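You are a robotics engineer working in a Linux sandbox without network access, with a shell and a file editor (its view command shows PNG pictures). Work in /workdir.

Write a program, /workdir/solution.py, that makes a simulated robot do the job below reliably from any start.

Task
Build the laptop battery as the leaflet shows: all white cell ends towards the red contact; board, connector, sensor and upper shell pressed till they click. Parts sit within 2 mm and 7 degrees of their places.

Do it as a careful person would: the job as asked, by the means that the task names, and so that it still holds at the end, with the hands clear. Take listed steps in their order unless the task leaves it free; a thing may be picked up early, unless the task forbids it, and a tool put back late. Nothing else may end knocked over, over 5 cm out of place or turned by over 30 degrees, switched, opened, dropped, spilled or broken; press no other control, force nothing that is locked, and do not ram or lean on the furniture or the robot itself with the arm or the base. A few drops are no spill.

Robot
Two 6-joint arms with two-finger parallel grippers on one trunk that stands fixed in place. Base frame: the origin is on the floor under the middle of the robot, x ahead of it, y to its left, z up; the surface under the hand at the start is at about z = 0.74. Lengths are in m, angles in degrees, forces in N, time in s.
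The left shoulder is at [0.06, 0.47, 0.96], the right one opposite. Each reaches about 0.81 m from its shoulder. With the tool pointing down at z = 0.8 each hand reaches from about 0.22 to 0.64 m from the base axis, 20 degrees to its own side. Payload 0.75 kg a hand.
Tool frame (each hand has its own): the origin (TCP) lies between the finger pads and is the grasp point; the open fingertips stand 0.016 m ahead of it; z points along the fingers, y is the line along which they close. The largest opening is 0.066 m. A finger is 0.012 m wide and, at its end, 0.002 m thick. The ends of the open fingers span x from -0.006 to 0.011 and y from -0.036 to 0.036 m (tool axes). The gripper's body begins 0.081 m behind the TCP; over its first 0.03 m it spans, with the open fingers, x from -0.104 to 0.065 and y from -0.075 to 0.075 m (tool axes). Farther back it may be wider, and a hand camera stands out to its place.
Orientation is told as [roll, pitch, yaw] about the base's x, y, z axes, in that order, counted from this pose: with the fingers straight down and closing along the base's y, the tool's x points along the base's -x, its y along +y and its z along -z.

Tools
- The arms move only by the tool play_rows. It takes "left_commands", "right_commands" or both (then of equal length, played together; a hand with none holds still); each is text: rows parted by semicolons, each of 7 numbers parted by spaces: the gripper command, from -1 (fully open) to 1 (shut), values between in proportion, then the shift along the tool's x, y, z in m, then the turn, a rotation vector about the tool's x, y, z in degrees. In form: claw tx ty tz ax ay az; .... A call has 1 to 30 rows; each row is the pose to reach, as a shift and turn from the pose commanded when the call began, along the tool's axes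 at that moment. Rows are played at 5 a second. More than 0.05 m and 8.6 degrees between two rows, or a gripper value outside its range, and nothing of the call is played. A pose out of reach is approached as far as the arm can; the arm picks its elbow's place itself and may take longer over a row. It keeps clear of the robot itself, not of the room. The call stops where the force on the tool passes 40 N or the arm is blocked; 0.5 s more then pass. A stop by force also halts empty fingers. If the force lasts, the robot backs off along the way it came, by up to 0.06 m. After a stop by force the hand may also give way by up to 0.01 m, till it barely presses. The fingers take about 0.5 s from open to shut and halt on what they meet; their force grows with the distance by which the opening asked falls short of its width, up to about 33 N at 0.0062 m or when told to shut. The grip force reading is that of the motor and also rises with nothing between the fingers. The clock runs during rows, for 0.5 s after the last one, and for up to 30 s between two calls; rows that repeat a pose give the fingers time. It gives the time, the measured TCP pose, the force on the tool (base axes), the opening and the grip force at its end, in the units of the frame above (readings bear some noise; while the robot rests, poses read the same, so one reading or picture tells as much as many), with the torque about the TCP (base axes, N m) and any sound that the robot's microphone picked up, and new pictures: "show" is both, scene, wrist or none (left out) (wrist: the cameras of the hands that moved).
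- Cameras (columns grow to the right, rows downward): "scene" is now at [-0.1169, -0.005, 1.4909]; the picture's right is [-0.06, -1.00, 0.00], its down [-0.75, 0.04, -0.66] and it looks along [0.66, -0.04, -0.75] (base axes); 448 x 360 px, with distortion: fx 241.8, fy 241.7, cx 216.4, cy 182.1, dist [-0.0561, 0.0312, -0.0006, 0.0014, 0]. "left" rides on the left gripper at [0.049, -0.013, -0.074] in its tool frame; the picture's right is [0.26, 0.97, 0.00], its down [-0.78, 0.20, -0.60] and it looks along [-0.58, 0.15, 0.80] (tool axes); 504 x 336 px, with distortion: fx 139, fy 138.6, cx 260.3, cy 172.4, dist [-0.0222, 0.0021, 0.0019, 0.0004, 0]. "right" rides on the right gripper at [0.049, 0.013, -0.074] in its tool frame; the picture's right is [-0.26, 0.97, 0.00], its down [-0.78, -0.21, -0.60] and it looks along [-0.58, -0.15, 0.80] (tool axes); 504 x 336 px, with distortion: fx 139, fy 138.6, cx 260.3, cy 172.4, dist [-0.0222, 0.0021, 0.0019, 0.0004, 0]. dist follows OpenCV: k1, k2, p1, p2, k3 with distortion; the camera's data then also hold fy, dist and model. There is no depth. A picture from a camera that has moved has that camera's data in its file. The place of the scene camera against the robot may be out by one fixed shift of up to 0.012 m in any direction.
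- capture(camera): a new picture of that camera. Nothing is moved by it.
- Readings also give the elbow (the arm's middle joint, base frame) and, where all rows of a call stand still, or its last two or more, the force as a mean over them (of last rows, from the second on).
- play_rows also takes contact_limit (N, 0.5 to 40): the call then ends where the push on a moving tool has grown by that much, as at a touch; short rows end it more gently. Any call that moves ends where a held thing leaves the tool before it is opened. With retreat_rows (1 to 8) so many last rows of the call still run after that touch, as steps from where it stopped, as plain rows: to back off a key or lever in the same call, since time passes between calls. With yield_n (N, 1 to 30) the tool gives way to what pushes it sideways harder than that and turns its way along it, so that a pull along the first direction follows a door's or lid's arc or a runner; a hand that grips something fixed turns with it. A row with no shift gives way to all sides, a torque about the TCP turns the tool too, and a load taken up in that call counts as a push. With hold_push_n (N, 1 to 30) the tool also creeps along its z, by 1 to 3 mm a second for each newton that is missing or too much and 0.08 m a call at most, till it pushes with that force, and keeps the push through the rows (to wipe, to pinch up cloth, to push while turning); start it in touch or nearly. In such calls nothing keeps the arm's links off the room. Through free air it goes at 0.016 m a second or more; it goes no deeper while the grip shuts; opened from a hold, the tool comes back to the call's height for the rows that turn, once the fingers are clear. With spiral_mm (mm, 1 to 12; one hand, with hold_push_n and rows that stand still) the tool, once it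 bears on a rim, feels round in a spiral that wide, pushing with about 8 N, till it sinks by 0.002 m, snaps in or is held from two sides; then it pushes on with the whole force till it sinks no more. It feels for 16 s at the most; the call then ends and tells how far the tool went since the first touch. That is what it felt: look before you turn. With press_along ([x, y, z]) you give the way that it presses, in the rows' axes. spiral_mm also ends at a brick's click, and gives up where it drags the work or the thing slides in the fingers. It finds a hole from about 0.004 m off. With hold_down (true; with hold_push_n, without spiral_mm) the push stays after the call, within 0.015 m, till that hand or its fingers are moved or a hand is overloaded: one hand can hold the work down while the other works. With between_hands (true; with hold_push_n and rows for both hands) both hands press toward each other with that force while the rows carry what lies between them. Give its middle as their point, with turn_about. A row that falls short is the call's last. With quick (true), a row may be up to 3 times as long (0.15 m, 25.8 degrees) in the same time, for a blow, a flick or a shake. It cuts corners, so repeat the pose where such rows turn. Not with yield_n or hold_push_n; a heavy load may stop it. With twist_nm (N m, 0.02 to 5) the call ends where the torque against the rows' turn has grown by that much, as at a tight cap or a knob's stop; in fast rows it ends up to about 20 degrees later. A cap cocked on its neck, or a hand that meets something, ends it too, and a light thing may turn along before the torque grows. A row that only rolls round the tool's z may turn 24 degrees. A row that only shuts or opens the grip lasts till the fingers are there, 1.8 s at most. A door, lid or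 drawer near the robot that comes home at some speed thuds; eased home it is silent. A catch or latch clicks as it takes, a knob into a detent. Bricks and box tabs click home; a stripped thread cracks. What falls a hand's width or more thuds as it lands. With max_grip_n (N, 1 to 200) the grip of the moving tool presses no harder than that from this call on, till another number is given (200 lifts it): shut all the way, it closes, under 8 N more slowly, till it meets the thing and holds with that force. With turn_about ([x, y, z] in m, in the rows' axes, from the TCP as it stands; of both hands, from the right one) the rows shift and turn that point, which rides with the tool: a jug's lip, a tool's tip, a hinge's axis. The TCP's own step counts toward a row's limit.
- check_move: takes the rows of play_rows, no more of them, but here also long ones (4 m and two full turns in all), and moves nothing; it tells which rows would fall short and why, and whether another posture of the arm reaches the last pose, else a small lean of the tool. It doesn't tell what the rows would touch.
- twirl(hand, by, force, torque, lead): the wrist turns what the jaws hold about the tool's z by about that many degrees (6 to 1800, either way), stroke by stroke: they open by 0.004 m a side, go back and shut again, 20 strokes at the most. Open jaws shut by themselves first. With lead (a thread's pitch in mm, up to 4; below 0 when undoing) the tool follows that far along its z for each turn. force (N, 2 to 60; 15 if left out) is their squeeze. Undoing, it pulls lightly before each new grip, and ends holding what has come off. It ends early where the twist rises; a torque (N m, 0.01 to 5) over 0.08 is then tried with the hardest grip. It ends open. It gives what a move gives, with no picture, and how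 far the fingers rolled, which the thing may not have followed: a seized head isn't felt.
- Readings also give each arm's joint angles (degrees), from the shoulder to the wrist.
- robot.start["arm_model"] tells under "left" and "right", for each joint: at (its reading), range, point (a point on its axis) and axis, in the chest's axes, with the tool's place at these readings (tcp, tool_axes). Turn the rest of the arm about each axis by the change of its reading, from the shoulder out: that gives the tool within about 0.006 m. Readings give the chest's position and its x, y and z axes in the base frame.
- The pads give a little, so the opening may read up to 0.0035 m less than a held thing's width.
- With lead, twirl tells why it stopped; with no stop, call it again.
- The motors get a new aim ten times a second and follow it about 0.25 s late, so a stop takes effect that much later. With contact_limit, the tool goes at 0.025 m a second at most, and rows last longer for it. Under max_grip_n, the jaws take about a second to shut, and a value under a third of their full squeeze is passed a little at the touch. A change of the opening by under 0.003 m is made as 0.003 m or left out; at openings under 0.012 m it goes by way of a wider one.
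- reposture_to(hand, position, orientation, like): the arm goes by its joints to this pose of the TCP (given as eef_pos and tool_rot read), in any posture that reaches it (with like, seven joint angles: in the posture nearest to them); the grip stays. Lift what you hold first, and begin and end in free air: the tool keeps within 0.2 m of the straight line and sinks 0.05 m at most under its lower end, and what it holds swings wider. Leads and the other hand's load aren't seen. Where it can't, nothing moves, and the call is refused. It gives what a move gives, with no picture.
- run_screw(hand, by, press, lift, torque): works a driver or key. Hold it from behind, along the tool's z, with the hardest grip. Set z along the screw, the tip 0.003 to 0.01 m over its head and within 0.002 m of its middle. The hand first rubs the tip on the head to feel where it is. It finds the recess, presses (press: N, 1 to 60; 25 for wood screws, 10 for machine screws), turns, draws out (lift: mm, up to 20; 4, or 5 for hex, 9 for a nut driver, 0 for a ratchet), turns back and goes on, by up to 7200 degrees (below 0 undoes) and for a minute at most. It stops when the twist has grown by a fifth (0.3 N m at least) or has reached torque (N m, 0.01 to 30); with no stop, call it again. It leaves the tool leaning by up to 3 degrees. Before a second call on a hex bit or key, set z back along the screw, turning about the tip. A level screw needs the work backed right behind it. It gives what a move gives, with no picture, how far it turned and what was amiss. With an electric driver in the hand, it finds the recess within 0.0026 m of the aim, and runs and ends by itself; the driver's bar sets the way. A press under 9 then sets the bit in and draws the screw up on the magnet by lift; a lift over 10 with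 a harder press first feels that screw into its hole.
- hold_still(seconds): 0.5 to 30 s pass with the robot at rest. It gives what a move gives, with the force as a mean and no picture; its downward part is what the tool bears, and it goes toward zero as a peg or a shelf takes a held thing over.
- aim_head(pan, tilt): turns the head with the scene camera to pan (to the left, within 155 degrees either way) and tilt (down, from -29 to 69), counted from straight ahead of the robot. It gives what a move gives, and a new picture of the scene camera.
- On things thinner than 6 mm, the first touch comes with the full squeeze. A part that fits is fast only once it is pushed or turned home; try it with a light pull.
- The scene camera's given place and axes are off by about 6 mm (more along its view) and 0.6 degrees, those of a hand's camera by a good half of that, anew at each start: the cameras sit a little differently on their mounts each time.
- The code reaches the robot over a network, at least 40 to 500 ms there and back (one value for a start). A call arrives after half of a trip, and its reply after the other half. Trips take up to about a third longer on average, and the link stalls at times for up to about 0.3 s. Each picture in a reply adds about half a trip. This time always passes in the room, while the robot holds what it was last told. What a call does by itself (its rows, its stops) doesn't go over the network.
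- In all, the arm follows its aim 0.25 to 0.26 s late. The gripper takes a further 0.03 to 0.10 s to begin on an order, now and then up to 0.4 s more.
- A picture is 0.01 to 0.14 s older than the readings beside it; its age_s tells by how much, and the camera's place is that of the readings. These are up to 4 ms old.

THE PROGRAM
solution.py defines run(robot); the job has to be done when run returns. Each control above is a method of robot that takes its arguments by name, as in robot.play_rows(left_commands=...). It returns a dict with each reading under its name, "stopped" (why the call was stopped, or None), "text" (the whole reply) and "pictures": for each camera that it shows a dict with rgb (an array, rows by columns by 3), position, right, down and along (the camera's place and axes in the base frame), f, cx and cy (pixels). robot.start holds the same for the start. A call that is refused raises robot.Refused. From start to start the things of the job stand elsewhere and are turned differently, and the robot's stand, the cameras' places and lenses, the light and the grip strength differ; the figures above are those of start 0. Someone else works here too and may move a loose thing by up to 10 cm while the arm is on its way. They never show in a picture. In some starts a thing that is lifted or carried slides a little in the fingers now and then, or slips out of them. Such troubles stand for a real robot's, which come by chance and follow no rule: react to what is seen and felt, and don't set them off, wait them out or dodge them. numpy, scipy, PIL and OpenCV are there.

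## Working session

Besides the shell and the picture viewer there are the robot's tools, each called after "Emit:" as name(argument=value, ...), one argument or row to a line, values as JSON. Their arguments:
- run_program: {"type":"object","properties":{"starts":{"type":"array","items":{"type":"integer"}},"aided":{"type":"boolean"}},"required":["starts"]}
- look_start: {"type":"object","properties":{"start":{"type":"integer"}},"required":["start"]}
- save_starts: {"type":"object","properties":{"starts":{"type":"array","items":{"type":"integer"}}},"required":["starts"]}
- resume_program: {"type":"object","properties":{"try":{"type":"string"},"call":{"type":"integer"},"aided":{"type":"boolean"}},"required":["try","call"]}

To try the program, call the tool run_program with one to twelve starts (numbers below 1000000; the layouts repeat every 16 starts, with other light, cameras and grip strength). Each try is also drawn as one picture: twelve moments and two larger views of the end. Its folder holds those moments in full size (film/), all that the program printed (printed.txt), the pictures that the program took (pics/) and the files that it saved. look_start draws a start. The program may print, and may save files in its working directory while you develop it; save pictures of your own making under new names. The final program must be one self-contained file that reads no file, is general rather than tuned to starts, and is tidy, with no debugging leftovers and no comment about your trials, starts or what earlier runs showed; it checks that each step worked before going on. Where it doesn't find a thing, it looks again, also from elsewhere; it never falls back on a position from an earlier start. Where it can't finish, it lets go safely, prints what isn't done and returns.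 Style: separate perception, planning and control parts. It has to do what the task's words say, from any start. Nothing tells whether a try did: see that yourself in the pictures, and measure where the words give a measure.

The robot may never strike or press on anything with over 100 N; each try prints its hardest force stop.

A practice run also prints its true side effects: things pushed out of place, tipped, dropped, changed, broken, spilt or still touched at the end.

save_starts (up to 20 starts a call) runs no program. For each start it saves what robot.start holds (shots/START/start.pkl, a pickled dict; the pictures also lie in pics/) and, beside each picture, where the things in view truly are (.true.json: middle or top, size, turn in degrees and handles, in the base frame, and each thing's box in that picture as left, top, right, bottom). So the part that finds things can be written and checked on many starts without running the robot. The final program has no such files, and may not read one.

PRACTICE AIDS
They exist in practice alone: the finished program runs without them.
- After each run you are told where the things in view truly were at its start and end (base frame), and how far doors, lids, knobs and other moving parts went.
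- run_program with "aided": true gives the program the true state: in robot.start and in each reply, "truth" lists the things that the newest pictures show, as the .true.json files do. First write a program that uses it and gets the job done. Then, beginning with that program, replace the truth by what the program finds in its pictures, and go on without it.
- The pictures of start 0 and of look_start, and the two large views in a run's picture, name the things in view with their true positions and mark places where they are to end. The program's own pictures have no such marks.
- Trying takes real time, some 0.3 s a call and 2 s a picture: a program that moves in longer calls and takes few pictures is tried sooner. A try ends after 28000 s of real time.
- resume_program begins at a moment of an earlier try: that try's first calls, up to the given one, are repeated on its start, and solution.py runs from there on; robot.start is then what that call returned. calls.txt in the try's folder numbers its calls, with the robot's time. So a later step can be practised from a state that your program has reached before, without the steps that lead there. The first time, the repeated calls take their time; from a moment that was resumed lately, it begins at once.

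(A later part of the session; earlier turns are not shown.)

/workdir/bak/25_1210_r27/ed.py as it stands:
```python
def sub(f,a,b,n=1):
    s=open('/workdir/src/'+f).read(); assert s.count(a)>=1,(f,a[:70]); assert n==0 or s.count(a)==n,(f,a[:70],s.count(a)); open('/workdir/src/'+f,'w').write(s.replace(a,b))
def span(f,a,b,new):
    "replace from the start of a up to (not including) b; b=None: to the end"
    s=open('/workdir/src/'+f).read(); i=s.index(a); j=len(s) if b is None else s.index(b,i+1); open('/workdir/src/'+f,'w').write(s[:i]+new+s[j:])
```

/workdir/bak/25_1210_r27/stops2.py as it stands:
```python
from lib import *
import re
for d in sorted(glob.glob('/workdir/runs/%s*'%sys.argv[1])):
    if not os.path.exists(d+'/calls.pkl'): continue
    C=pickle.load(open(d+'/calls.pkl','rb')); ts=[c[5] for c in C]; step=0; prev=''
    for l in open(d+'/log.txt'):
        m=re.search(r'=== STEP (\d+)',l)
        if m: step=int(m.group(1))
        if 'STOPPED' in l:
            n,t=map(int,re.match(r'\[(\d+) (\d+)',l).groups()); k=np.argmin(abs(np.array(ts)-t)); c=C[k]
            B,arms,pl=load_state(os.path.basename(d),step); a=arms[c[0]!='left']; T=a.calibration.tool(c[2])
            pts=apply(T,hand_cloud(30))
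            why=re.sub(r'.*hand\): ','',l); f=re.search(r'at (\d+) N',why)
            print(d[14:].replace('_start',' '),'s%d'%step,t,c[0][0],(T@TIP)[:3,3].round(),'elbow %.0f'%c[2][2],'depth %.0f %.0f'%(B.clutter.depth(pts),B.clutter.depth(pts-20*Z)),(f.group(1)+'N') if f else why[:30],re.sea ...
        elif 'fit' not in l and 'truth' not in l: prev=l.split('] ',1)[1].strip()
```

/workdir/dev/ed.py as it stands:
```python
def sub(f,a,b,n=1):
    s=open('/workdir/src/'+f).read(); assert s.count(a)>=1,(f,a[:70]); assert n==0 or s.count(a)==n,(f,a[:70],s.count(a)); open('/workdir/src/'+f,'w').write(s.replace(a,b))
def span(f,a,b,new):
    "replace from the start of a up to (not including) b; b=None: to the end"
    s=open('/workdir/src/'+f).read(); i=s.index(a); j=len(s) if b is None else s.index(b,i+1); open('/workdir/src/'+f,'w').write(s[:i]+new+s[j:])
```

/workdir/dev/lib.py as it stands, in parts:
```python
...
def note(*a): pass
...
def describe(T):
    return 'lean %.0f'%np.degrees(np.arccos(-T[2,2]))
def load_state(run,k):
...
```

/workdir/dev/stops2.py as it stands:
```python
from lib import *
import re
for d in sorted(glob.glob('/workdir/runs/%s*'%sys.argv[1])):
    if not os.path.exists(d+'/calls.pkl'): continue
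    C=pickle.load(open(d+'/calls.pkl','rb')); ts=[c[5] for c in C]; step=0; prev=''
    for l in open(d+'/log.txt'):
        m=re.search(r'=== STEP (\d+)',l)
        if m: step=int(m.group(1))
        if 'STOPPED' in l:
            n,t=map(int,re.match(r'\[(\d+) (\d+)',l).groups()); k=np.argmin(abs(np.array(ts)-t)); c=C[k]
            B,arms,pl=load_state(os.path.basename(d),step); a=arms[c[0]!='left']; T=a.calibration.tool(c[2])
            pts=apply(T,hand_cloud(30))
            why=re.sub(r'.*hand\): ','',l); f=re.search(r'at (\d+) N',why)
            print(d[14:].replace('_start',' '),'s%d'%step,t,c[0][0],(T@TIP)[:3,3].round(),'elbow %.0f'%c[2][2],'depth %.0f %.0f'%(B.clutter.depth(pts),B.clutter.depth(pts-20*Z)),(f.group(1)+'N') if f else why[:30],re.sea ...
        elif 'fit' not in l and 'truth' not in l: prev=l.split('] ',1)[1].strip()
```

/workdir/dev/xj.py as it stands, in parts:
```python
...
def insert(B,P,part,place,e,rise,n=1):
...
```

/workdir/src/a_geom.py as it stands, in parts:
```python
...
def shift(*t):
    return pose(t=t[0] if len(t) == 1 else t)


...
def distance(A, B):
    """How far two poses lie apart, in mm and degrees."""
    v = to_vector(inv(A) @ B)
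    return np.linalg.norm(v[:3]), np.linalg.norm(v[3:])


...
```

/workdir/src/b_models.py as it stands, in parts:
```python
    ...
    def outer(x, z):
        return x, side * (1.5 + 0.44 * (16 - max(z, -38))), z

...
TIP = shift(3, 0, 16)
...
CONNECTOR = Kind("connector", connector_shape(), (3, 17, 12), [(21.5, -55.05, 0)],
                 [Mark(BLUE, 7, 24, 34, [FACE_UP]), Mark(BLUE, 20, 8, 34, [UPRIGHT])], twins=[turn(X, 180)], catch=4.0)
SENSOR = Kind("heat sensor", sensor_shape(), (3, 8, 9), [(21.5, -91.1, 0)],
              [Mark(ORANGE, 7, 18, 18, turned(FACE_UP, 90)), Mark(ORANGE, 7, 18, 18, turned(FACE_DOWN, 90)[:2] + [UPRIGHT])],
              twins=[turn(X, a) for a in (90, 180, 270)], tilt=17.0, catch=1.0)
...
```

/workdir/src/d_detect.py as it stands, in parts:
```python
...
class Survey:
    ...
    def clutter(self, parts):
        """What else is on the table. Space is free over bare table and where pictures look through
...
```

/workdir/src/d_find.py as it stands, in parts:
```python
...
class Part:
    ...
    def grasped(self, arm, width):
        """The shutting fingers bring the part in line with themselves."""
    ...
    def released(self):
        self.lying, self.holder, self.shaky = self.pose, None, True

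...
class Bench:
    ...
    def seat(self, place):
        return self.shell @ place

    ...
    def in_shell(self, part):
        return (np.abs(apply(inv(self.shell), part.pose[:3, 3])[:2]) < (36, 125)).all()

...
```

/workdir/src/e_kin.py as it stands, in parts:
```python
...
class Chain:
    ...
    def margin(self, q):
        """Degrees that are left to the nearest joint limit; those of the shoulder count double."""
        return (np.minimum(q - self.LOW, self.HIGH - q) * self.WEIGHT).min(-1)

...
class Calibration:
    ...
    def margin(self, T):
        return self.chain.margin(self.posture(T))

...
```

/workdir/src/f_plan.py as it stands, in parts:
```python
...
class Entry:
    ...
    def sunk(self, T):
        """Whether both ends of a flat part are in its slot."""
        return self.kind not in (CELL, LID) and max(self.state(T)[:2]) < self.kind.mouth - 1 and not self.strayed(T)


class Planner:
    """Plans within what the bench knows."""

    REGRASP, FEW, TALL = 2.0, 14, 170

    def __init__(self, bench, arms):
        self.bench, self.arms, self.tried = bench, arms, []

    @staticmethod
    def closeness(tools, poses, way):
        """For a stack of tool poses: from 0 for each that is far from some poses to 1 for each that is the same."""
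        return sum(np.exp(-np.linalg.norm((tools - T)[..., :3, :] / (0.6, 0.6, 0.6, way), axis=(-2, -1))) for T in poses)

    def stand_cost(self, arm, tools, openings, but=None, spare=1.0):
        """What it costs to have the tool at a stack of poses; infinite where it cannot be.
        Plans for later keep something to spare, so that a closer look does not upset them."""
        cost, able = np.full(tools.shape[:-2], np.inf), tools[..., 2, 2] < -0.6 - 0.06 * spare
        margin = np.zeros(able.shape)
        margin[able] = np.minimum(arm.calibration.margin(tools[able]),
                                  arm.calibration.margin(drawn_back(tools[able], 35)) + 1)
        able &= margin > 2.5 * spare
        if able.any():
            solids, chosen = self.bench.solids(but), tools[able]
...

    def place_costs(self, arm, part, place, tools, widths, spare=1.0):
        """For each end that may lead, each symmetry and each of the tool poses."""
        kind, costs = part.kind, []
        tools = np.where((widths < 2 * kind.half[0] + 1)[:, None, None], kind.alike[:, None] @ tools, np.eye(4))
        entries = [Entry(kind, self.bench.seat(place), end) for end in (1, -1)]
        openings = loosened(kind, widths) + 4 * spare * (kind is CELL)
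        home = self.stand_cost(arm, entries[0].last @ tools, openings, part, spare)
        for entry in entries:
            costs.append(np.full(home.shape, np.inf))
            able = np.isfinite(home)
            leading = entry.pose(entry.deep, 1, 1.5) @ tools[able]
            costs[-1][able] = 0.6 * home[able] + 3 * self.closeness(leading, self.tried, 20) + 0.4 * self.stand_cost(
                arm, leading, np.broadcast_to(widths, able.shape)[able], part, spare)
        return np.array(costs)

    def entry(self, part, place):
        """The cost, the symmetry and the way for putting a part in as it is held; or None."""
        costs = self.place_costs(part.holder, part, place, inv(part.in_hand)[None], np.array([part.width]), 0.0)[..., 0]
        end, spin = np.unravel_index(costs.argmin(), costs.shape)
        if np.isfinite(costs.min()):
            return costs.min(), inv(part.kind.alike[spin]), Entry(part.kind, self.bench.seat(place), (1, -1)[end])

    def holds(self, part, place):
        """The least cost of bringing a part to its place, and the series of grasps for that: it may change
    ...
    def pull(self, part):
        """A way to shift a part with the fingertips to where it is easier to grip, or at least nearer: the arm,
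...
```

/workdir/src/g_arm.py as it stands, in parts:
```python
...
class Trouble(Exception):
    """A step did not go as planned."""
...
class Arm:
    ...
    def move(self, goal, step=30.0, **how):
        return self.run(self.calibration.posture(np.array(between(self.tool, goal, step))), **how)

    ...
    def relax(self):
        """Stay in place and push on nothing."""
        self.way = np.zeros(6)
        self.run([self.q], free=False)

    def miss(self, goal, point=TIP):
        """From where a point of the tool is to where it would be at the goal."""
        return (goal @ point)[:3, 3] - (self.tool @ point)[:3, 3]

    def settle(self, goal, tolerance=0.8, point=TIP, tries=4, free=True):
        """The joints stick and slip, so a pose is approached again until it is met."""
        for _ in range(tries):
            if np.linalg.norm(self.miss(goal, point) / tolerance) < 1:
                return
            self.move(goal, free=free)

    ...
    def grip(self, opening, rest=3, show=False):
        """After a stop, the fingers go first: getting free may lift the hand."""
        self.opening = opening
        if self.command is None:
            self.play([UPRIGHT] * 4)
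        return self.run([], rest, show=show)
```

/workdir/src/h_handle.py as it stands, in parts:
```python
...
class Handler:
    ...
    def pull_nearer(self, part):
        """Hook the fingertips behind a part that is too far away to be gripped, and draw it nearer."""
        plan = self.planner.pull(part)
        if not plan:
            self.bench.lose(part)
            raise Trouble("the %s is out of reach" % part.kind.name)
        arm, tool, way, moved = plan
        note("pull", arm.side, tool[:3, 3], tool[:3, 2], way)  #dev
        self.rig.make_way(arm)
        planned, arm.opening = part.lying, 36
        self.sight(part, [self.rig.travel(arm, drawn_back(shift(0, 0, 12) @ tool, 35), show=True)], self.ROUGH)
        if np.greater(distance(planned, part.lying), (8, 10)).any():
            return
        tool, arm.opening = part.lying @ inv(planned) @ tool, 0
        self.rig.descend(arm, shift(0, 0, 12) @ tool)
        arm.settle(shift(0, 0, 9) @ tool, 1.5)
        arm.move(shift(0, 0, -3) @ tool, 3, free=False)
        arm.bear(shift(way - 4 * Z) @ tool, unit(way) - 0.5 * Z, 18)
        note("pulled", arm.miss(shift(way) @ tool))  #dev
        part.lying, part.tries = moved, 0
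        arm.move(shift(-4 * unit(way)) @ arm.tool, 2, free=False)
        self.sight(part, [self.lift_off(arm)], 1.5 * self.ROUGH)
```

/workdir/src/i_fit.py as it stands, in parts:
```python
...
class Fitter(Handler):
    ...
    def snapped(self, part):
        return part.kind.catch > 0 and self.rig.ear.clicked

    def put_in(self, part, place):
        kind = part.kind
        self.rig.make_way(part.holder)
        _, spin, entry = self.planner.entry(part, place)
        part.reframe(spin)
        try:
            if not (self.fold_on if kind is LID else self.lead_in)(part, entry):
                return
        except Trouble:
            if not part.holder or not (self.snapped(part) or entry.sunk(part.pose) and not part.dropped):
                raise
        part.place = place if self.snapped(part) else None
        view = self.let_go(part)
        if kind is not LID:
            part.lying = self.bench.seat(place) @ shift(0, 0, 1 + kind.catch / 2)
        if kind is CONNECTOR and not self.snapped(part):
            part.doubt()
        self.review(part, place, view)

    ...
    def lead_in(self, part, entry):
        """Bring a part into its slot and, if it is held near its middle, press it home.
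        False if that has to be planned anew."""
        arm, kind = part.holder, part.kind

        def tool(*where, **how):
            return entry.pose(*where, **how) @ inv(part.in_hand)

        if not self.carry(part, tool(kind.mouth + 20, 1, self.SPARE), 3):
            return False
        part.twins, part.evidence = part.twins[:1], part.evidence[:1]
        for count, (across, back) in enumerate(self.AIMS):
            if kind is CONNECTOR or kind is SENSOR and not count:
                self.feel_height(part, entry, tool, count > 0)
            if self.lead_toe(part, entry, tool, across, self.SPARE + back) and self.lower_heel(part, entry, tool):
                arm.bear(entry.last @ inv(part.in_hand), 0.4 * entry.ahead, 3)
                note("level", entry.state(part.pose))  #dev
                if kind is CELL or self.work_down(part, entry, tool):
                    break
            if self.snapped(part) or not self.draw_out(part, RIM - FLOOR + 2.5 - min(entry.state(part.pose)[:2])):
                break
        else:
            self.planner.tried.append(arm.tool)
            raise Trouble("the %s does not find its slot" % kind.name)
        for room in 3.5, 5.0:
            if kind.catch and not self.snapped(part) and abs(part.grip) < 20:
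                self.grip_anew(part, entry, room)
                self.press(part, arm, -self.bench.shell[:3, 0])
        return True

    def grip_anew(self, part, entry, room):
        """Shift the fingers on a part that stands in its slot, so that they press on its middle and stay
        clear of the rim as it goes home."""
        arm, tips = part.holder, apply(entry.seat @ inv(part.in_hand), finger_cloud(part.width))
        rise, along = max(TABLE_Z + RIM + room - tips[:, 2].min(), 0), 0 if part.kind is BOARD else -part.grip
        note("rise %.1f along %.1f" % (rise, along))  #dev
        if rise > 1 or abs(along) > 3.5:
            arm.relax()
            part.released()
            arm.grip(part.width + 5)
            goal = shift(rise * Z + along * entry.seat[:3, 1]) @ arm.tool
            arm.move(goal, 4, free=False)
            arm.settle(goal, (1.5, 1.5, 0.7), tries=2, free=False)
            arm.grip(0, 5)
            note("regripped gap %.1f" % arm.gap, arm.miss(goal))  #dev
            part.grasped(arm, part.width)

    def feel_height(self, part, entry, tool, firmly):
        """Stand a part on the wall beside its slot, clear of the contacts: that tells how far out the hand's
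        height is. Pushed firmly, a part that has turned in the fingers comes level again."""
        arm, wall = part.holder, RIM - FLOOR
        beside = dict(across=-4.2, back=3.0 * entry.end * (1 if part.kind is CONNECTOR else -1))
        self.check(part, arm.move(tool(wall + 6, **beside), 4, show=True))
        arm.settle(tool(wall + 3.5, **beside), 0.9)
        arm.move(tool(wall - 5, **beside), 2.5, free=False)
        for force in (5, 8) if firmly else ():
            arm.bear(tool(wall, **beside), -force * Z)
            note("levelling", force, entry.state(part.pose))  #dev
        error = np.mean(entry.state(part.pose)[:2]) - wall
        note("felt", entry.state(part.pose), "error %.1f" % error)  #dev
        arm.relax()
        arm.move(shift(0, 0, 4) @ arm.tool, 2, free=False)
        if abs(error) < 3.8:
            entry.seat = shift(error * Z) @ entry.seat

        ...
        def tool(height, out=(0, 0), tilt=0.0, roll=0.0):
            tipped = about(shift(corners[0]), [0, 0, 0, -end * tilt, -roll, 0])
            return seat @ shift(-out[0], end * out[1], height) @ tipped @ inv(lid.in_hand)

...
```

```bash
cd /workdir && python3 - <<'E'
import sys; sys.path.insert(0,'dev')
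from ed import *
sub('f_plan.py','''        home = self.stand_cost(arm, entries[0].last @ tools, openings, part, spare)
''','''        home = self.stand_cost(arm, entries[0].last @ tools, openings, part, spare)
        if kind in (CONNECTOR, SENSOR):
            home += self.stretch_cost(arm, entries[0].seat, tools)
''')
sub('f_plan.py','''    def place_costs(self, arm, part, place, tools, widths, spare=1.0):''','''    @staticmethod
    def stretch_cost(arm, seat, tools):
        """A nearly stretched arm is too clumsy for the short parts, which are pressed at their middle."""
        central = tools - np.multiply.outer((tools @ TIP)[..., 1, 3], shift(Y) - np.eye(4))
        return ((17 - arm.calibration.margin(seat @ central)).clip(0, 20) / 4) ** 2

    def place_costs(self, arm, part, place, tools, widths, spare=1.0):''')
span('i_fit.py','''        except Trouble:
            if not part.holder or not (self.snapped''','''        part.place = place if''','''        except Trouble:
            if not (part.holder and self.stays(part, entry)):
                raise
''')
sub('i_fit.py','''    def put_in(self, part, place):''','''    def stays(self, part, entry):
        """Whether a part is better left in the lower shell after trouble than lifted out again."""
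        if part.dropped:
            return part.kind.catch > 0 and distance(part.pose, entry.seat)[0] < 20
        return self.snapped(part) or entry.sunk(part.pose)

    def put_in(self, part, place):''')
sub('i_fit.py','''                break
        else:
            self.planner.tried.append(arm.tool)
            raise Trouble("the %s does not find its slot" % kind.name)
''','''                break
            if count + 1 == len(self.AIMS) or arm.calibration.margin(tool(0)) < 4 and count:
                self.planner.tried.append(tool(entry.deep, 1, 1.5))
                raise Trouble("the %s does not find its slot" % kind.name)
''')
span('i_fit.py','''        if rise > 1 or abs(along) > 3.5:''','''    def feel_height''','''        if rise < 1 and abs(along) < 3.5:
            return
        arm.relax()
        part.released()
        goal = shift(rise * Z + along * entry.seat[:3, 1]) @ arm.tool
        for _ in range(3):
            arm.grip(part.width + 5)
            arm.move(goal, 4)
            arm.settle(goal, (1.5, 1.5, 0.9))
            arm.grip(0, 5)
            note("regripped gap %.1f" % arm.gap, arm.miss(goal))  #dev
            if arm.gap > 0.45 * part.width:
                return part.grasped(arm, part.width)
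            goal = shift(-Z) @ goal
        raise Trouble("the fingers have not got the %s" % part.kind.name)

''')
sub('h_handle.py','''        plan = self.planner.pull(part)
''','''        plan = not self.bench.in_shell(part) and self.planner.pull(part)
''')
E
cat > dev/t_plan5.py <<'E'
from lib import *
for run in sys.argv[1:]:
  for step in 5,6:
    try: B,arms,pl=load_state(run,step)
    except IndexError: continue
    kind=(CONNECTOR,SENSOR)[step-5]; part=[p for p in B.parts if p.kind is kind]
    if not part: continue
    part=part[0]; place=kind.places[0]; B.clutter.__dict__.setdefault('beside',np.zeros(B.clutter.room.shape))
    cost,series=pl.holds(part,place)
    if series is None: print(run,step,'none'); continue
    g=series[-1]; best=None
    for spin in kind.alike:
        T=B.seat(place)@spin@g.tool
        if T[2,2]<-.5 and (best is None or g.arm.calibration.margin(T)>best[0]): best=g.arm.calibration.margin(T),describe(T),(spin@g.tool@TIP)[1,3]
    print(run,int(run.split('start')[1])%16,kind.name,'%.1f'%cost,[(x.arm.side[0],int(x.in_air)) for x in series],best and '%.0f %s %.0f'%best)
E
dev/py dev/t_plan5.py 027_start{194,179,180,170,203,165,166,167,168,169,172,173} 026_start{158,159,160} 024_start145
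```

```text
027_start194 2 connector 7.2 [('r', 0), ('l', 1), ('r', 1)] 44 lean 0 -6
027_start194 2 heat sensor 3.8 [('l', 0), ('r', 1)] 46 lean 0 0
027_start179 3 connector 4.3 [('r', 0), ('l', 1)] 24 lean 20 0
027_start179 3 heat sensor 7.5 [('r', 0), ('l', 0), ('r', 1)] 19 lean 10 0
027_start180 4 connector 5.8 [('l', 0), ('r', 1), ('l', 1)] 31 lean 0 -6
027_start180 4 heat sensor 6.2 [('r', 0), ('l', 1)] 18 lean 0 0
027_start170 10 connector 6.1 [('r', 0), ('l', 1)] 18 lean 30 6
027_start170 10 heat sensor 6.8 [('l', 0), ('r', 1)] 13 lean 20 3
027_start203 11 connector 8.3 [('l', 0), ('r', 1)] 12 lean 40 0
027_start203 11 heat sensor 11.9 [('r', 0), ('l', 0), ('r', 1)] 7 lean 20 3
027_start165 5 connector 6.0 [('r', 0), ('l', 1)] 15 lean 30 0
027_start165 5 heat sensor 7.0 [('r', 0), ('l', 0), ('r', 1)] 23 lean 0 0
027_start166 6 connector 9.0 [('l', 0), ('r', 1), ('l', 1)] 30 lean 10 6
027_start166 6 heat sensor 5.0 [('r', 0), ('l', 1)] 13 lean 10 0
027_start167 7 connector 6.3 [('r', 0), ('l', 1), ('r', 1)] 26 lean 10 0
027_start167 7 heat sensor 7.1 [('r', 0), ('l', 0), ('r', 1)] 22 lean 0 0
027_start168 8 connector 6.8 [('r', 0), ('l', 1), ('r', 1)] 29 lean 0 -6
027_start168 8 heat sensor 9.1 [('r', 0), ('l', 0), ('r', 1)] 35 lean 0 0
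027_start169 9 connector 3.6 [('l', 0), ('r', 1)] 22 lean 10 0
027_start169 9 heat sensor 7.1 [('r', 0), ('l', 0), ('r', 1)] 21 lean 0 0
027_start172 12 connector 6.2 [('r', 0), ('l', 1), ('r', 1)] 34 lean 0 -6
027_start172 12 heat sensor 8.5 [('r', 0), ('l', 0), ('r', 1)] 40 lean 0 0
027_start173 13 connector 6.2 [('r', 0), ('l', 1), ('r', 1)] 34 lean 0 -6
027_start173 13 heat sensor 7.0 [('r', 0), ('l', 0), ('r', 1)] 39 lean 0 0
026_start158 14 connector 3.5 [('r', 0), ('l', 1)] 18 lean 0 0
026_start158 14 heat sensor 15.0 [('r', 0), ('r', 0), ('l', 1)] 15 lean 10 0
026_start159 15 connector 6.5 [('r', 0), ('l', 1)] 26 lean 20 6
026_start159 15 heat sensor 8.1 [('r', 0), ('l', 0), ('r', 1)] 18 lean 10 0
026_start160 0 connector 4.9 [('l', 0), ('r', 1)] 29 lean 0 6
026_start160 0 heat sensor 10.9 [('r', 0), ('l', 0), ('r', 1)] 40 lean 0 0
024_start145 1 connector 5.0 [('r', 0), ('l', 1)] 21 lean 20 0
```

```bash
cd /workdir && dev/py dev/stops2.py '027'; sed -n '/STEP 12/,/STEP 13/p' runs/027_start194/log.txt | grep -v "pins\|window\|offered\|fit .* shell\|fit .* held\|creep" | cut -c1-140 | head -60; echo; sed -n '/^\[55[0-9] /,/^\[58[0-9] /p' runs/027_start170/log.txt | grep -v "pins\|window\|offered\|fit .* shell\|fit .* held" | cut -c1-140 | head -40
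```

```text
027 170 s12 1129 l [494.   7. 767.] elbow 30 depth 0 0 40N row 4 | heel toe 9.4 heel 14.0 back 0.8 across -
027 194 s12 1086 l [658. 156. 779.] elbow 48 depth 19 39 40N row 3 | creep [0.6 0.4 -0.8]
027 203 s6 1066 r [335. -41. 780.] elbow 73 depth 0 0 the held thing left the tool;  row 15 | SOUND ['heard: thud']
027 203 s6 1327 r [519. -39. 763.] elbow 38 depth 0 0 40N row 2 | press 22 reads 30 [-2.0 -1.6 -0.4]
[548 1019] === STEP 12 battery cell cpu 149
[548 1019] plan battery cell 16.4 (left,False) (right,True) [652.8 141.3 749.0]
[557 1036]  fit 247 lying battery cell agr 0.41 len 231 [3.7 -1.2 -0.9 1.7 -0.6 -4.4] share 0.94 [0.0 -69.6]
[557 1036]    truth lying err [0.5 -1.9 -0.9] tool [1.5 0.7 1.4] start off 3.3 tilt 84 
[557 1036]  fit 248 lying battery cell agr 0.41 len 234 [3.7 -1.2 -0.9 0.4 0.2 -4.4] share 0.94 [0.0 -70.8]
[557 1036]    truth lying err [0.5 -1.9 -0.9] tool [1.5 0.7 1.4] start off 3.3 tilt 84 
[557 1036] plan battery cell 16.8 (left,False) (right,True) [656.5 140.1 748.1]
[563 1043]  fit 249 lying battery cell agr 0.44 len 228 [0.0 0.1 -0.2 0.2 1.4 0.1] share 0.96 [0.0 -151.7]
[563 1043]    truth lying err [0.5 -1.8 -1.1] tool [1.4 0.5 1.6] start off 2.2 tilt 84 
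[563 1043]  fit 250 lying battery cell agr 0.44 len 233 [-0.0 0.0 -1.0 0.4 0.3 0.0] share 0.96 [0.0 -157.3]
[563 1043]    truth lying err [0.5 -1.9 -1.0] tool [1.5 0.6 1.5] start off 2.0 tilt 84 
[567 1048]  fit 251 lying battery cell agr 0.43 len 515 [-0.2 0.3 0.2 1.1 0.8 0.0] share 0.83 [0.0]
[567 1048]    truth lying err [0.3 -1.6 -0.7] tool [1.2 0.6 1.1] start off 2.2 tilt 84 
[567 1048]  fit 252 lying battery cell agr 0.43 len 514 [-0.2 0.2 -0.9 1.0 0.6 -0.0] share 0.83 [0.0]
[567 1048]    truth lying err [0.3 -1.6 -0.9] tool [1.2 0.6 1.3] start off 1.9 tilt 84 
[573 1055] at the grasp left [-2.4 1.5 -8.2]
[573 1055] TROUBLE the fingers do not get to the battery cell
[575 1058] plan battery cell 19.2 (left,False) (right,True) [656.3 140.4 748.1]
[583 1071]  fit 253 lying battery cell agr 0.18 len 216 [0.3 -3.8 1.6 5.2 2.6 4.5] share -0.12 [0.0]
[583 1071]    truth lying err [0.6 -5.4 0.7] tool [-5.0 -1.6 1.7] start off 1.9 tilt 84 
[583 1071]  fit 254 lying battery cell agr 0.13 len 210 [2.6 -7.6 0.2 0.3 0.2 2.8] share -0.27 [0.0]
[583 1071]    truth lying err [3.0 -9.2 0.2] tool [-8.6 -1.2 4.2] start off 1.7 tilt 84 UNSEEN
[583 1071]  fit 255 lying battery cell agr 0.16 len 236 [9.8 -15.3 1.5 -0.6 -0.3 -6.7] share -0.73 [0.0]
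[583 1071]    truth lying err [-1.1 6.5 1.5] tool [5.0 2.0 -4.1] start off 24.4 tilt 84 UNSEEN
[583 1071]  fit 256 lying battery cell agr 0.16 len 236 [4.8 -4.3 1.0 -0.8 -0.3 -6.8] share -0.71 [0.0]
[583 1071]    truth lying err [-0.5 5.8 1.0] tool [4.5 2.1 -3.2] start off 11.4 tilt 84 UNSEEN
[583 1071]  fit 257 lying battery cell agr 0.13 len 209 [-2.1 3.0 -0.4 0.1 0.1 2.7] share -0.24 [0.0]
[583 1071]    truth lying err [3.9 -10.4 -0.4] tool [-9.6 -1.0 5.5] start off 14.6 tilt 84 UNSEEN
[583 1071]  fit 258 lying battery cell agr 0.14 len 208 [-6.9 12.8 -0.8 -0.5 -0.2 1.9] share -0.24 [0.0]
[583 1071]    truth lying err [4.6 -12.3 -0.8] tool [-11.1 -1.2 6.8] start off 27.6 tilt 84 UNSEEN
[587 1077]  fit 259 lying battery cell agr 0.19 len 492 [-0.9 5.0 -0.0 -3.7 -1.7 -3.6] share 0.71 [0.0]
[587 1077]    truth lying err [-0.3 -0.5 0.7] tool [-0.5 -0.4 -0.6] start off 5.5 tilt 84 
[587 1077]  fit 260 lying battery cell agr 0.19 len 485 [0.2 3.9 0.0 0.8 0.4 -3.9] share 0.72 [0.0]
[587 1077]    truth lying err [0.8 -1.6 0.0] tool [-1.6 -0.0 0.7] start off 5.5 tilt 84 
[594 1086] STOPPED stopped in row 3 (left hand): the force on the tool passed its limit at 40 N (the readings are from after the stop); the 
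[594 1086] TROUBLE the left arm was stopped
[598 1091] plan battery cell 23.7 (left,False) (right,True) [656.8 140.4 749.0]
[598 1091] TROUBLE the battery cell cannot be picked up
[614 1123] found battery cell (1.31,658,137,749) (-0.33,633,146,749) (-0.41,687,120,749) (-0.42,755,-86,749) (-0.51,652,101,749)
[614 1123] plan battery cell 24.4 (left,False) (right,True) [658.2 136.5 749.0]
[622 1139]  fit 261 lying battery cell agr 0.38 len 234 [-1.2 4.4 -1.4 0.7 0.6 1.7] share 0.84 [0.0 -77.4]
[622 1139]    truth lying err [1.0 -1.1 -1.4] tool [1.1 0.3 1.7] start off 5.9 tilt 84 
[622 1139]  fit 262 lying battery cell agr 0.38 len 235 [-1.4 4.3 -1.1 0.2 0.1 1.4] share 0.83 [0.0 -78.8]
[622 1139]    truth lying err [0.8 -1.2 -1.1] tool [1.2 0.3 1.3] start off 5.9 tilt 84 
[622 1139]  fit 263 lying battery cell agr 0.38 len 235 [9.2 -19.4 -1.1 0.2 0.1 1.4] share 0.83 [0.0 -79.0]
[622 1139]    truth lying err [0.9 -1.1 -1.1] tool [1.2 0.3 1.4] start off 20.1 tilt 84 
[622 1139]  fit 264 lying battery cell agr 0.38 len 235 [3.9 -7.6 -1.0 0.2 0.1 1.4] share 0.83 [0.0 -78.4]
[622 1139]    truth lying err [0.9 -1.2 -1.0] tool [1.2 0.3 1.3] start off 7.1 tilt 84 
[622 1139]  fit 265 lying battery cell agr 0.38 len 235 [-6.7 16.1 -1.0 0.2 0.1 1.3] share 0.83 [0.0 -78.2]
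[622 1139]    truth lying err [0.8 -1.2 -1.0] tool [1.2 0.3 1.2] start off 18.9 tilt 84 
[622 1139]  fit 266 lying battery cell agr 0.18 len 264 [-8.0 19.2 -0.7 -0.0 0.0 1.0] share 0.51 [-50.7 0.0]
[622 1139]    truth lying err [8.5 -18.0 -0.7] tool [19.4 -0.0 4.3] start off 31.9 tilt 84 
[626 1144]  fit 267 lying battery cell agr 0.37 len 523 [-0.1 -0.1 0.1 0.5 0.2 0.3] share 0.77 [0.0 -146.6]
[626 1144]    truth lying err [0.8 -1.3 -1.0] tool [1.3 0.4 1.2] start off 1.8 tilt 84 
[626 1144]  fit 268 lying battery cell agr 0.37 len 523 [-0.1 -0.1 -0.9 0.4 0.2 0.1] share 0.77 [0.0 -148.4]
[626 1144]    truth lying err [0.8 -1.3 -0.9] tool [1.3 0.4 1.1] start off 1.5 tilt 84 
[633 1153] at the grasp left [0.4 4.1 -3.4]
[633 1153] TROUBLE the fingers do not get to the battery cell
[635 1156] plan battery cell 26.0 (left,False) (right,True) [656.8 140.7 748.1]
[642 1164]  fit 269 lying battery cell agr 0.41 len 252 [0.1 0.2 -0.3 -0.2 1.3 0.2] share 0.88 [0.0 -225.9]

[550 1094]  fit 258 lying battery cell agr 0.33 len 277 [1.9 2.2 1.6 1.5 -2.0 -3.2] share 0.90 [0.0 -92.7]
[550 1094]    truth lying err [-0.5 0.2 1.6] tool [-0.1 -0.5 -1.6] start off 3.1 tilt 0 
[550 1094]  fit 259 lying battery cell agr 0.32 len 277 [1.8 1.7 0.5 0.2 -0.2 -3.5] share 0.90 [0.0 -117.1]
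[550 1094]    truth lying err [-0.7 -0.2 0.5] tool [-0.5 -0.4 -0.5] start off 3.1 tilt 0 
[550 1094]  fit 260 lying battery cell agr 0.11 len 303 [-7.1 -11.5 0.6 -0.3 0.2 -3.4] share 0.37 [-19.7 0.0]
[550 1094]    truth lying err [0.1 0.7 0.6] tool [0.7 -0.3 -0.6] start off 23.0 tilt 0 
[550 1094]  fit 261 lying battery cell agr 0.32 len 278 [-5.9 -8.8 0.6 0.3 -0.2 -3.5] share 0.90 [0.0 -117.4]
[550 1094]    truth lying err [-0.7 -0.2 0.6] tool [-0.5 -0.4 -0.6] start off 10.0 tilt 0 
[550 1094]  fit 262 lying battery cell agr 0.32 len 277 [9.3 12.2 0.4 0.2 -0.2 -3.6] share 0.90 [0.0 -117.4]
[550 1094]    truth lying err [-0.7 -0.2 0.4] tool [-0.6 -0.4 -0.4] start off 16.0 tilt 0 
[550 1094]  fit 263 lying battery cell agr 0.16 len 281 [15.2 20.4 -0.4 -0.4 0.3 -3.3] share 0.72 [-33.2 0.0]
[550 1094]    truth lying err [-8.1 -9.4 -0.3] tool [-12.4 -1.0 0.3] start off 29.0 tilt 0 
[551 1098]  fit 264 lying battery cell agr 0.33 len 610 [0.2 0.3 0.8 1.1 -1.0 0.2] share 0.93 [0.0 -227.5]
[551 1098]    truth lying err [-0.5 0.1 1.4] tool [-0.2 -0.5 -1.4] start off 0.9 tilt 0 
[551 1098]  fit 265 lying battery cell agr 0.33 len 603 [0.1 0.1 0.8 0.7 -0.6 0.1] share 0.93 [0.0 -225.5]
[551 1098]    truth lying err [-0.5 -0.1 0.8] tool [-0.4 -0.4 -0.8] start off 0.7 tilt 0 
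[554 1103] at the grasp left [0.2 0.9 0.4]
[555 1105] gap 16.8 of 18.0
[556 1106]    truth held err [-0.1 0.1 1.3] tool [0.0 -0.1 -1.3] start off 1.1 tilt 1 
[556 1106] plan battery cell 0.9 (left,False) [334.9 262.1 774.3]
[558 1115]    truth held err [0.1 -0.8 1.3] tool [1.0 -0.5 -1.1] start off 0.5 tilt 21 
[559 1118]    truth held err [-0.3 -2.3 2.2] tool [2.5 -0.4 -2.1] start off 1.4 tilt 21 
[562 1121] hover toe 20.5 heel 28.3 back 2.1 across -0.4
[563 1123] dip toe 11.8 heel 20.0 back 4.2 across 2.0 wanted 10.1
[564 1125] slide toe 12.1 heel 20.1 back 1.2 across 0.9
[565 1126] slide toe 13.0 heel 20.7 back 0.5 across -0.1
[566 1127] heel toe 9.4 heel 14.0 back 0.8 across -1.3
[567 1129] STOPPED stopped in row 4 (left hand): the force on the tool passed its limit at 40 N (the readings are from after the stop); the 
[567 1129] TROUBLE the left arm was stopped
[569 1132]    truth held err [1.5 -1.0 1.0] tool [0.9 -1.8 -0.5] start off 4.0 tilt 23 
[569 1132] plan battery cell 4.0 (left,False) (right,True) [493.5 5.0 801.0]
[571 1138]    truth held err [1.2 1.3 0.2] tool [1.2 -0.5 -1.2] start off 1.9 tilt 59 
[579 1151] at the grasp right [-1.3 0.4 -1.4]
[580 1152] gap 16.8 of 18.0
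```

```bash
cd /workdir && ls && ls dev src && wc -l src/*.py && ls runs | tail -15
```

```text
__pycache__
bak
dev
pics
runs
shots
solution.py
src
start0
v
dev:
arm1.pkl
arm1.py
arm2.pkl
arm2.py
arm3.py
at.py
ba0.pkl
ba0.py
base.py
bloom1.py
board1.py
build
cases.py
cell1.py
cell2.py
cell3.py
cellfit.py
connfit.py
connstat.py
det1.py
e1.py
e2.py
e3.py
e4.py
e5.py
e6.py
e7.py
e8.py
ed.py
elbowstat.py
ex.py
fing0.py
fing1.pkl
fing1.py
fits.py
fl.py
full.py
heelstat.py
ident.py
ident2.py
kin0.py
levelstat.py
lib.py
look.py
minus1.py
mont.py
mount0.pkl
nest1.py
parts1.py
plan1.py
plancmp.py
pres1.py
pres2.py
pres3.py
pres4.py
pressstat.py
py
reach1.py
recal.py
resurvey.py
revs.py
roll1.py
save
seenstat.py
sens1.py
shell1.pkl
shell2.pkl
shell3.py
shell4.pkl
shell4.py
shellfit.py
shellfit2.py
sl.py
slip1.py
steps.py
stiff.py
stops.py
stops2.py
sv0.pkl
sv1.pkl
t.py
t118.py
t2.py
t_86.py
t_body.py
t_c.py
t_calls.py
t_carve.py
t_cc.py
t_cl.py
t_cl2.py
t_cnt.py
t_depth.py
t_kit.py
t_kit2.py
t_l2.py
t_lid.py
t_lid2.py
t_plan5.py
t_pull.py
t_pull2.py
t_rel.py
t_side.py
t_sv.py
t_things.py
tilt1.py
tilt2.py
trace.py
trunk.py
trunk2.py
whole.py
x_conn.py
xj.py
z1.py

src:
a_geom.py
b_models.py
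c_fit.py
d_detect.py
d_find.py
e_kin.py
f_plan.py
g_arm.py
h_handle.py
i_fit.py
j_job.py
   179 src/a_geom.py
   178 src/b_models.py
   275 src/c_fit.py
   283 src/d_detect.py
   339 src/d_find.py
   144 src/e_kin.py
   496 src/f_plan.py
   163 src/g_arm.py
   305 src/h_handle.py
   277 src/i_fit.py
   137 src/j_job.py
  2776 total
026_start164
026_start178
026_start187
027_start165
027_start166
027_start167
027_start168
027_start169
027_start170
027_start172
027_start173
027_start179
027_start180
027_start194
027_start203
```

```bash
cd /workdir && cat src/j_job.py
```

```text
# ======================================================================================
# The job
# ======================================================================================

class Job:
    """Takes the steps of the leaflet in their order, each till its part is seen in place."""

    MOVES, SEARCHES, DEAR = 36, 4, 12.0

    def __init__(self, robot):
        self.rig = Rig(robot)
        self.bench, self.planner, self.hands = self.rig.bench, self.rig.planner, Fitter(self.rig)
        self.steps = [(kind, place) for kind in KINDS for place in kind.places]

    def done(self, place):
        return any(part.place is place for part in self.bench.parts)

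    def loose(self, kind):
        return [part for part in self.bench.parts if part.kind is kind and part.place is None]

    def fill(self, kind, place):
        searches = pulls = 0
        self.rig.ear.clicked = False
        for _ in range(self.MOVES):
            trace_move(self)  #dev
            try:
                parts = self.loose(kind)
                held = [part for part in parts if part.holder]
                started = [part for part in parts if not part.holder and self.hands.is_started(part, place)]
                if not parts:
                    searches += 1
                    if searches > self.SEARCHES:
                        return
                    self.rig.search(kind, searches > 1)
                elif started:
                    self.hands.press_home(started[0], place)
                else:
                    near = [part for part in parts if np.abs(self.bench.offset(part, place)).max() < 40]
                    plans = [(*self.planner.holds(part, place), part) for part in held or near or parts]
                    cost, series, part = min(plans, key=lambda plan: plan[0])
                    note("plan", kind.name, "%.1f" % cost, series and [(g.arm.side, g.in_air) for g in series], part.pose[:3, 3])  #dev
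                    awkward = cost > self.DEAR and pulls < 3 or part.tries > 3 and pulls < 6 and kind not in CONTACTS
                    if not held and (series is None or awkward and kind is not CELL and not self.bench.in_shell(part)):
                        pulls += 1
                        self.hands.pull_nearer(part)
                    else:
                        self.advance(part, place, series)
            except Trouble as trouble:
                note("TROUBLE", trouble)  #dev
                self.recover()
            if self.done(place):
                return

    def advance(self, part, place, series):
        if not part.holder:
            self.hands.pick(part, series[0])
        elif series is None:
            self.hands.set_down(part)
        elif len(series) == 1:
            self.hands.put_in(part, place)
        elif series[1].in_air:
            self.hands.hand_over(part, *series[:2])
        else:
            self.hands.set_down(part, series[1])

    def recover(self):
        """After trouble: notice what has been dropped, and get the hands clear of things, empty ones first."""
        for part in [part for part in self.bench.parts if part.holder and part.dropped]:
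            self.bench.lose(part)
        held = [part for part in self.bench.parts if part.holder]
        for arm in self.rig.arms:
            if all(part.holder is not arm for part in held) and distance(arm.tool, self.rig.parked(arm))[0] > 40:
                with contextlib.suppress(Trouble):
                    arm.grip(min(arm.gap + 8, OPEN) if arm.gap > SHUT and arm.opening == 0 else arm.opening)
                    arm.move(drawn_back(arm.tool, 40), 8, free=False)
        for part in held:
            with contextlib.suppress(Trouble):
                self.hands.lift(part)

    def mend(self):
        """If a catch has been heard to let go, press again on the parts that have one, the nearest first."""
        ear, parts = self.rig.ear, [part for part in self.bench.parts if part.kind.catch and part.place is not None]
        spots = [(part, along) for part in parts for along in ((0, -30, 30) if part.kind is BOARD else (0,))]
        spots.sort(key=lambda spot: np.linalg.norm(apply(spot[0].lying, spot[1] * Y) - ear.popped_at))
        for part, along in spots:
            if ear.caught < len(parts):
                note("MEND", part.kind.name, along)  #dev
                ear.clicked = False
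                try:
                    self.hands.press_on(part, along)
                except Trouble:
                    self.recover()
                self.bench.seat_part(part, part.place)
        ear.caught = len(parts)

    def work(self):
        """Before the upper shell hides them, it is seen that all the parts are still in their places."""
        self.rig.get_ready()
        for _ in range(3):
            self.take_steps(self.steps[:-1])
            if self.rig.inspect():
                return self.take_steps(self.steps[-1:])
        raise Trouble("the parts do not stay in their places")

    def take_steps(self, steps):
        for kind, place in steps:
            if not self.done(place):
                trace_step(self, kind, place)  #dev
                self.fill(kind, place)
                if not self.done(place):
                    raise Trouble("the %s could not be fitted" % kind.name)
                self.mend()

    def clear_away(self):
        """Set down what is still held, and take the hands away."""
        for _ in range(3):
            try:
                for part in [part for part in self.bench.parts if part.holder]:
                    self.hands.set_down(part)
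                for arm in self.rig.arms:
                    self.rig.park(arm)
                return
            except Trouble:
                self.recover()


def run(robot):
    job = Job(robot)
    trace_start(job)  #dev
    try:
        job.work()
    except Trouble as trouble:
        print("Stopped: %s." % trouble)
    job.clear_away()
    left = [kind.name for kind, place in job.steps if not job.done(place)]
    print("Not done: %s." % ", ".join(left) if left else "The battery is built.")
    trace_end()  #dev
```

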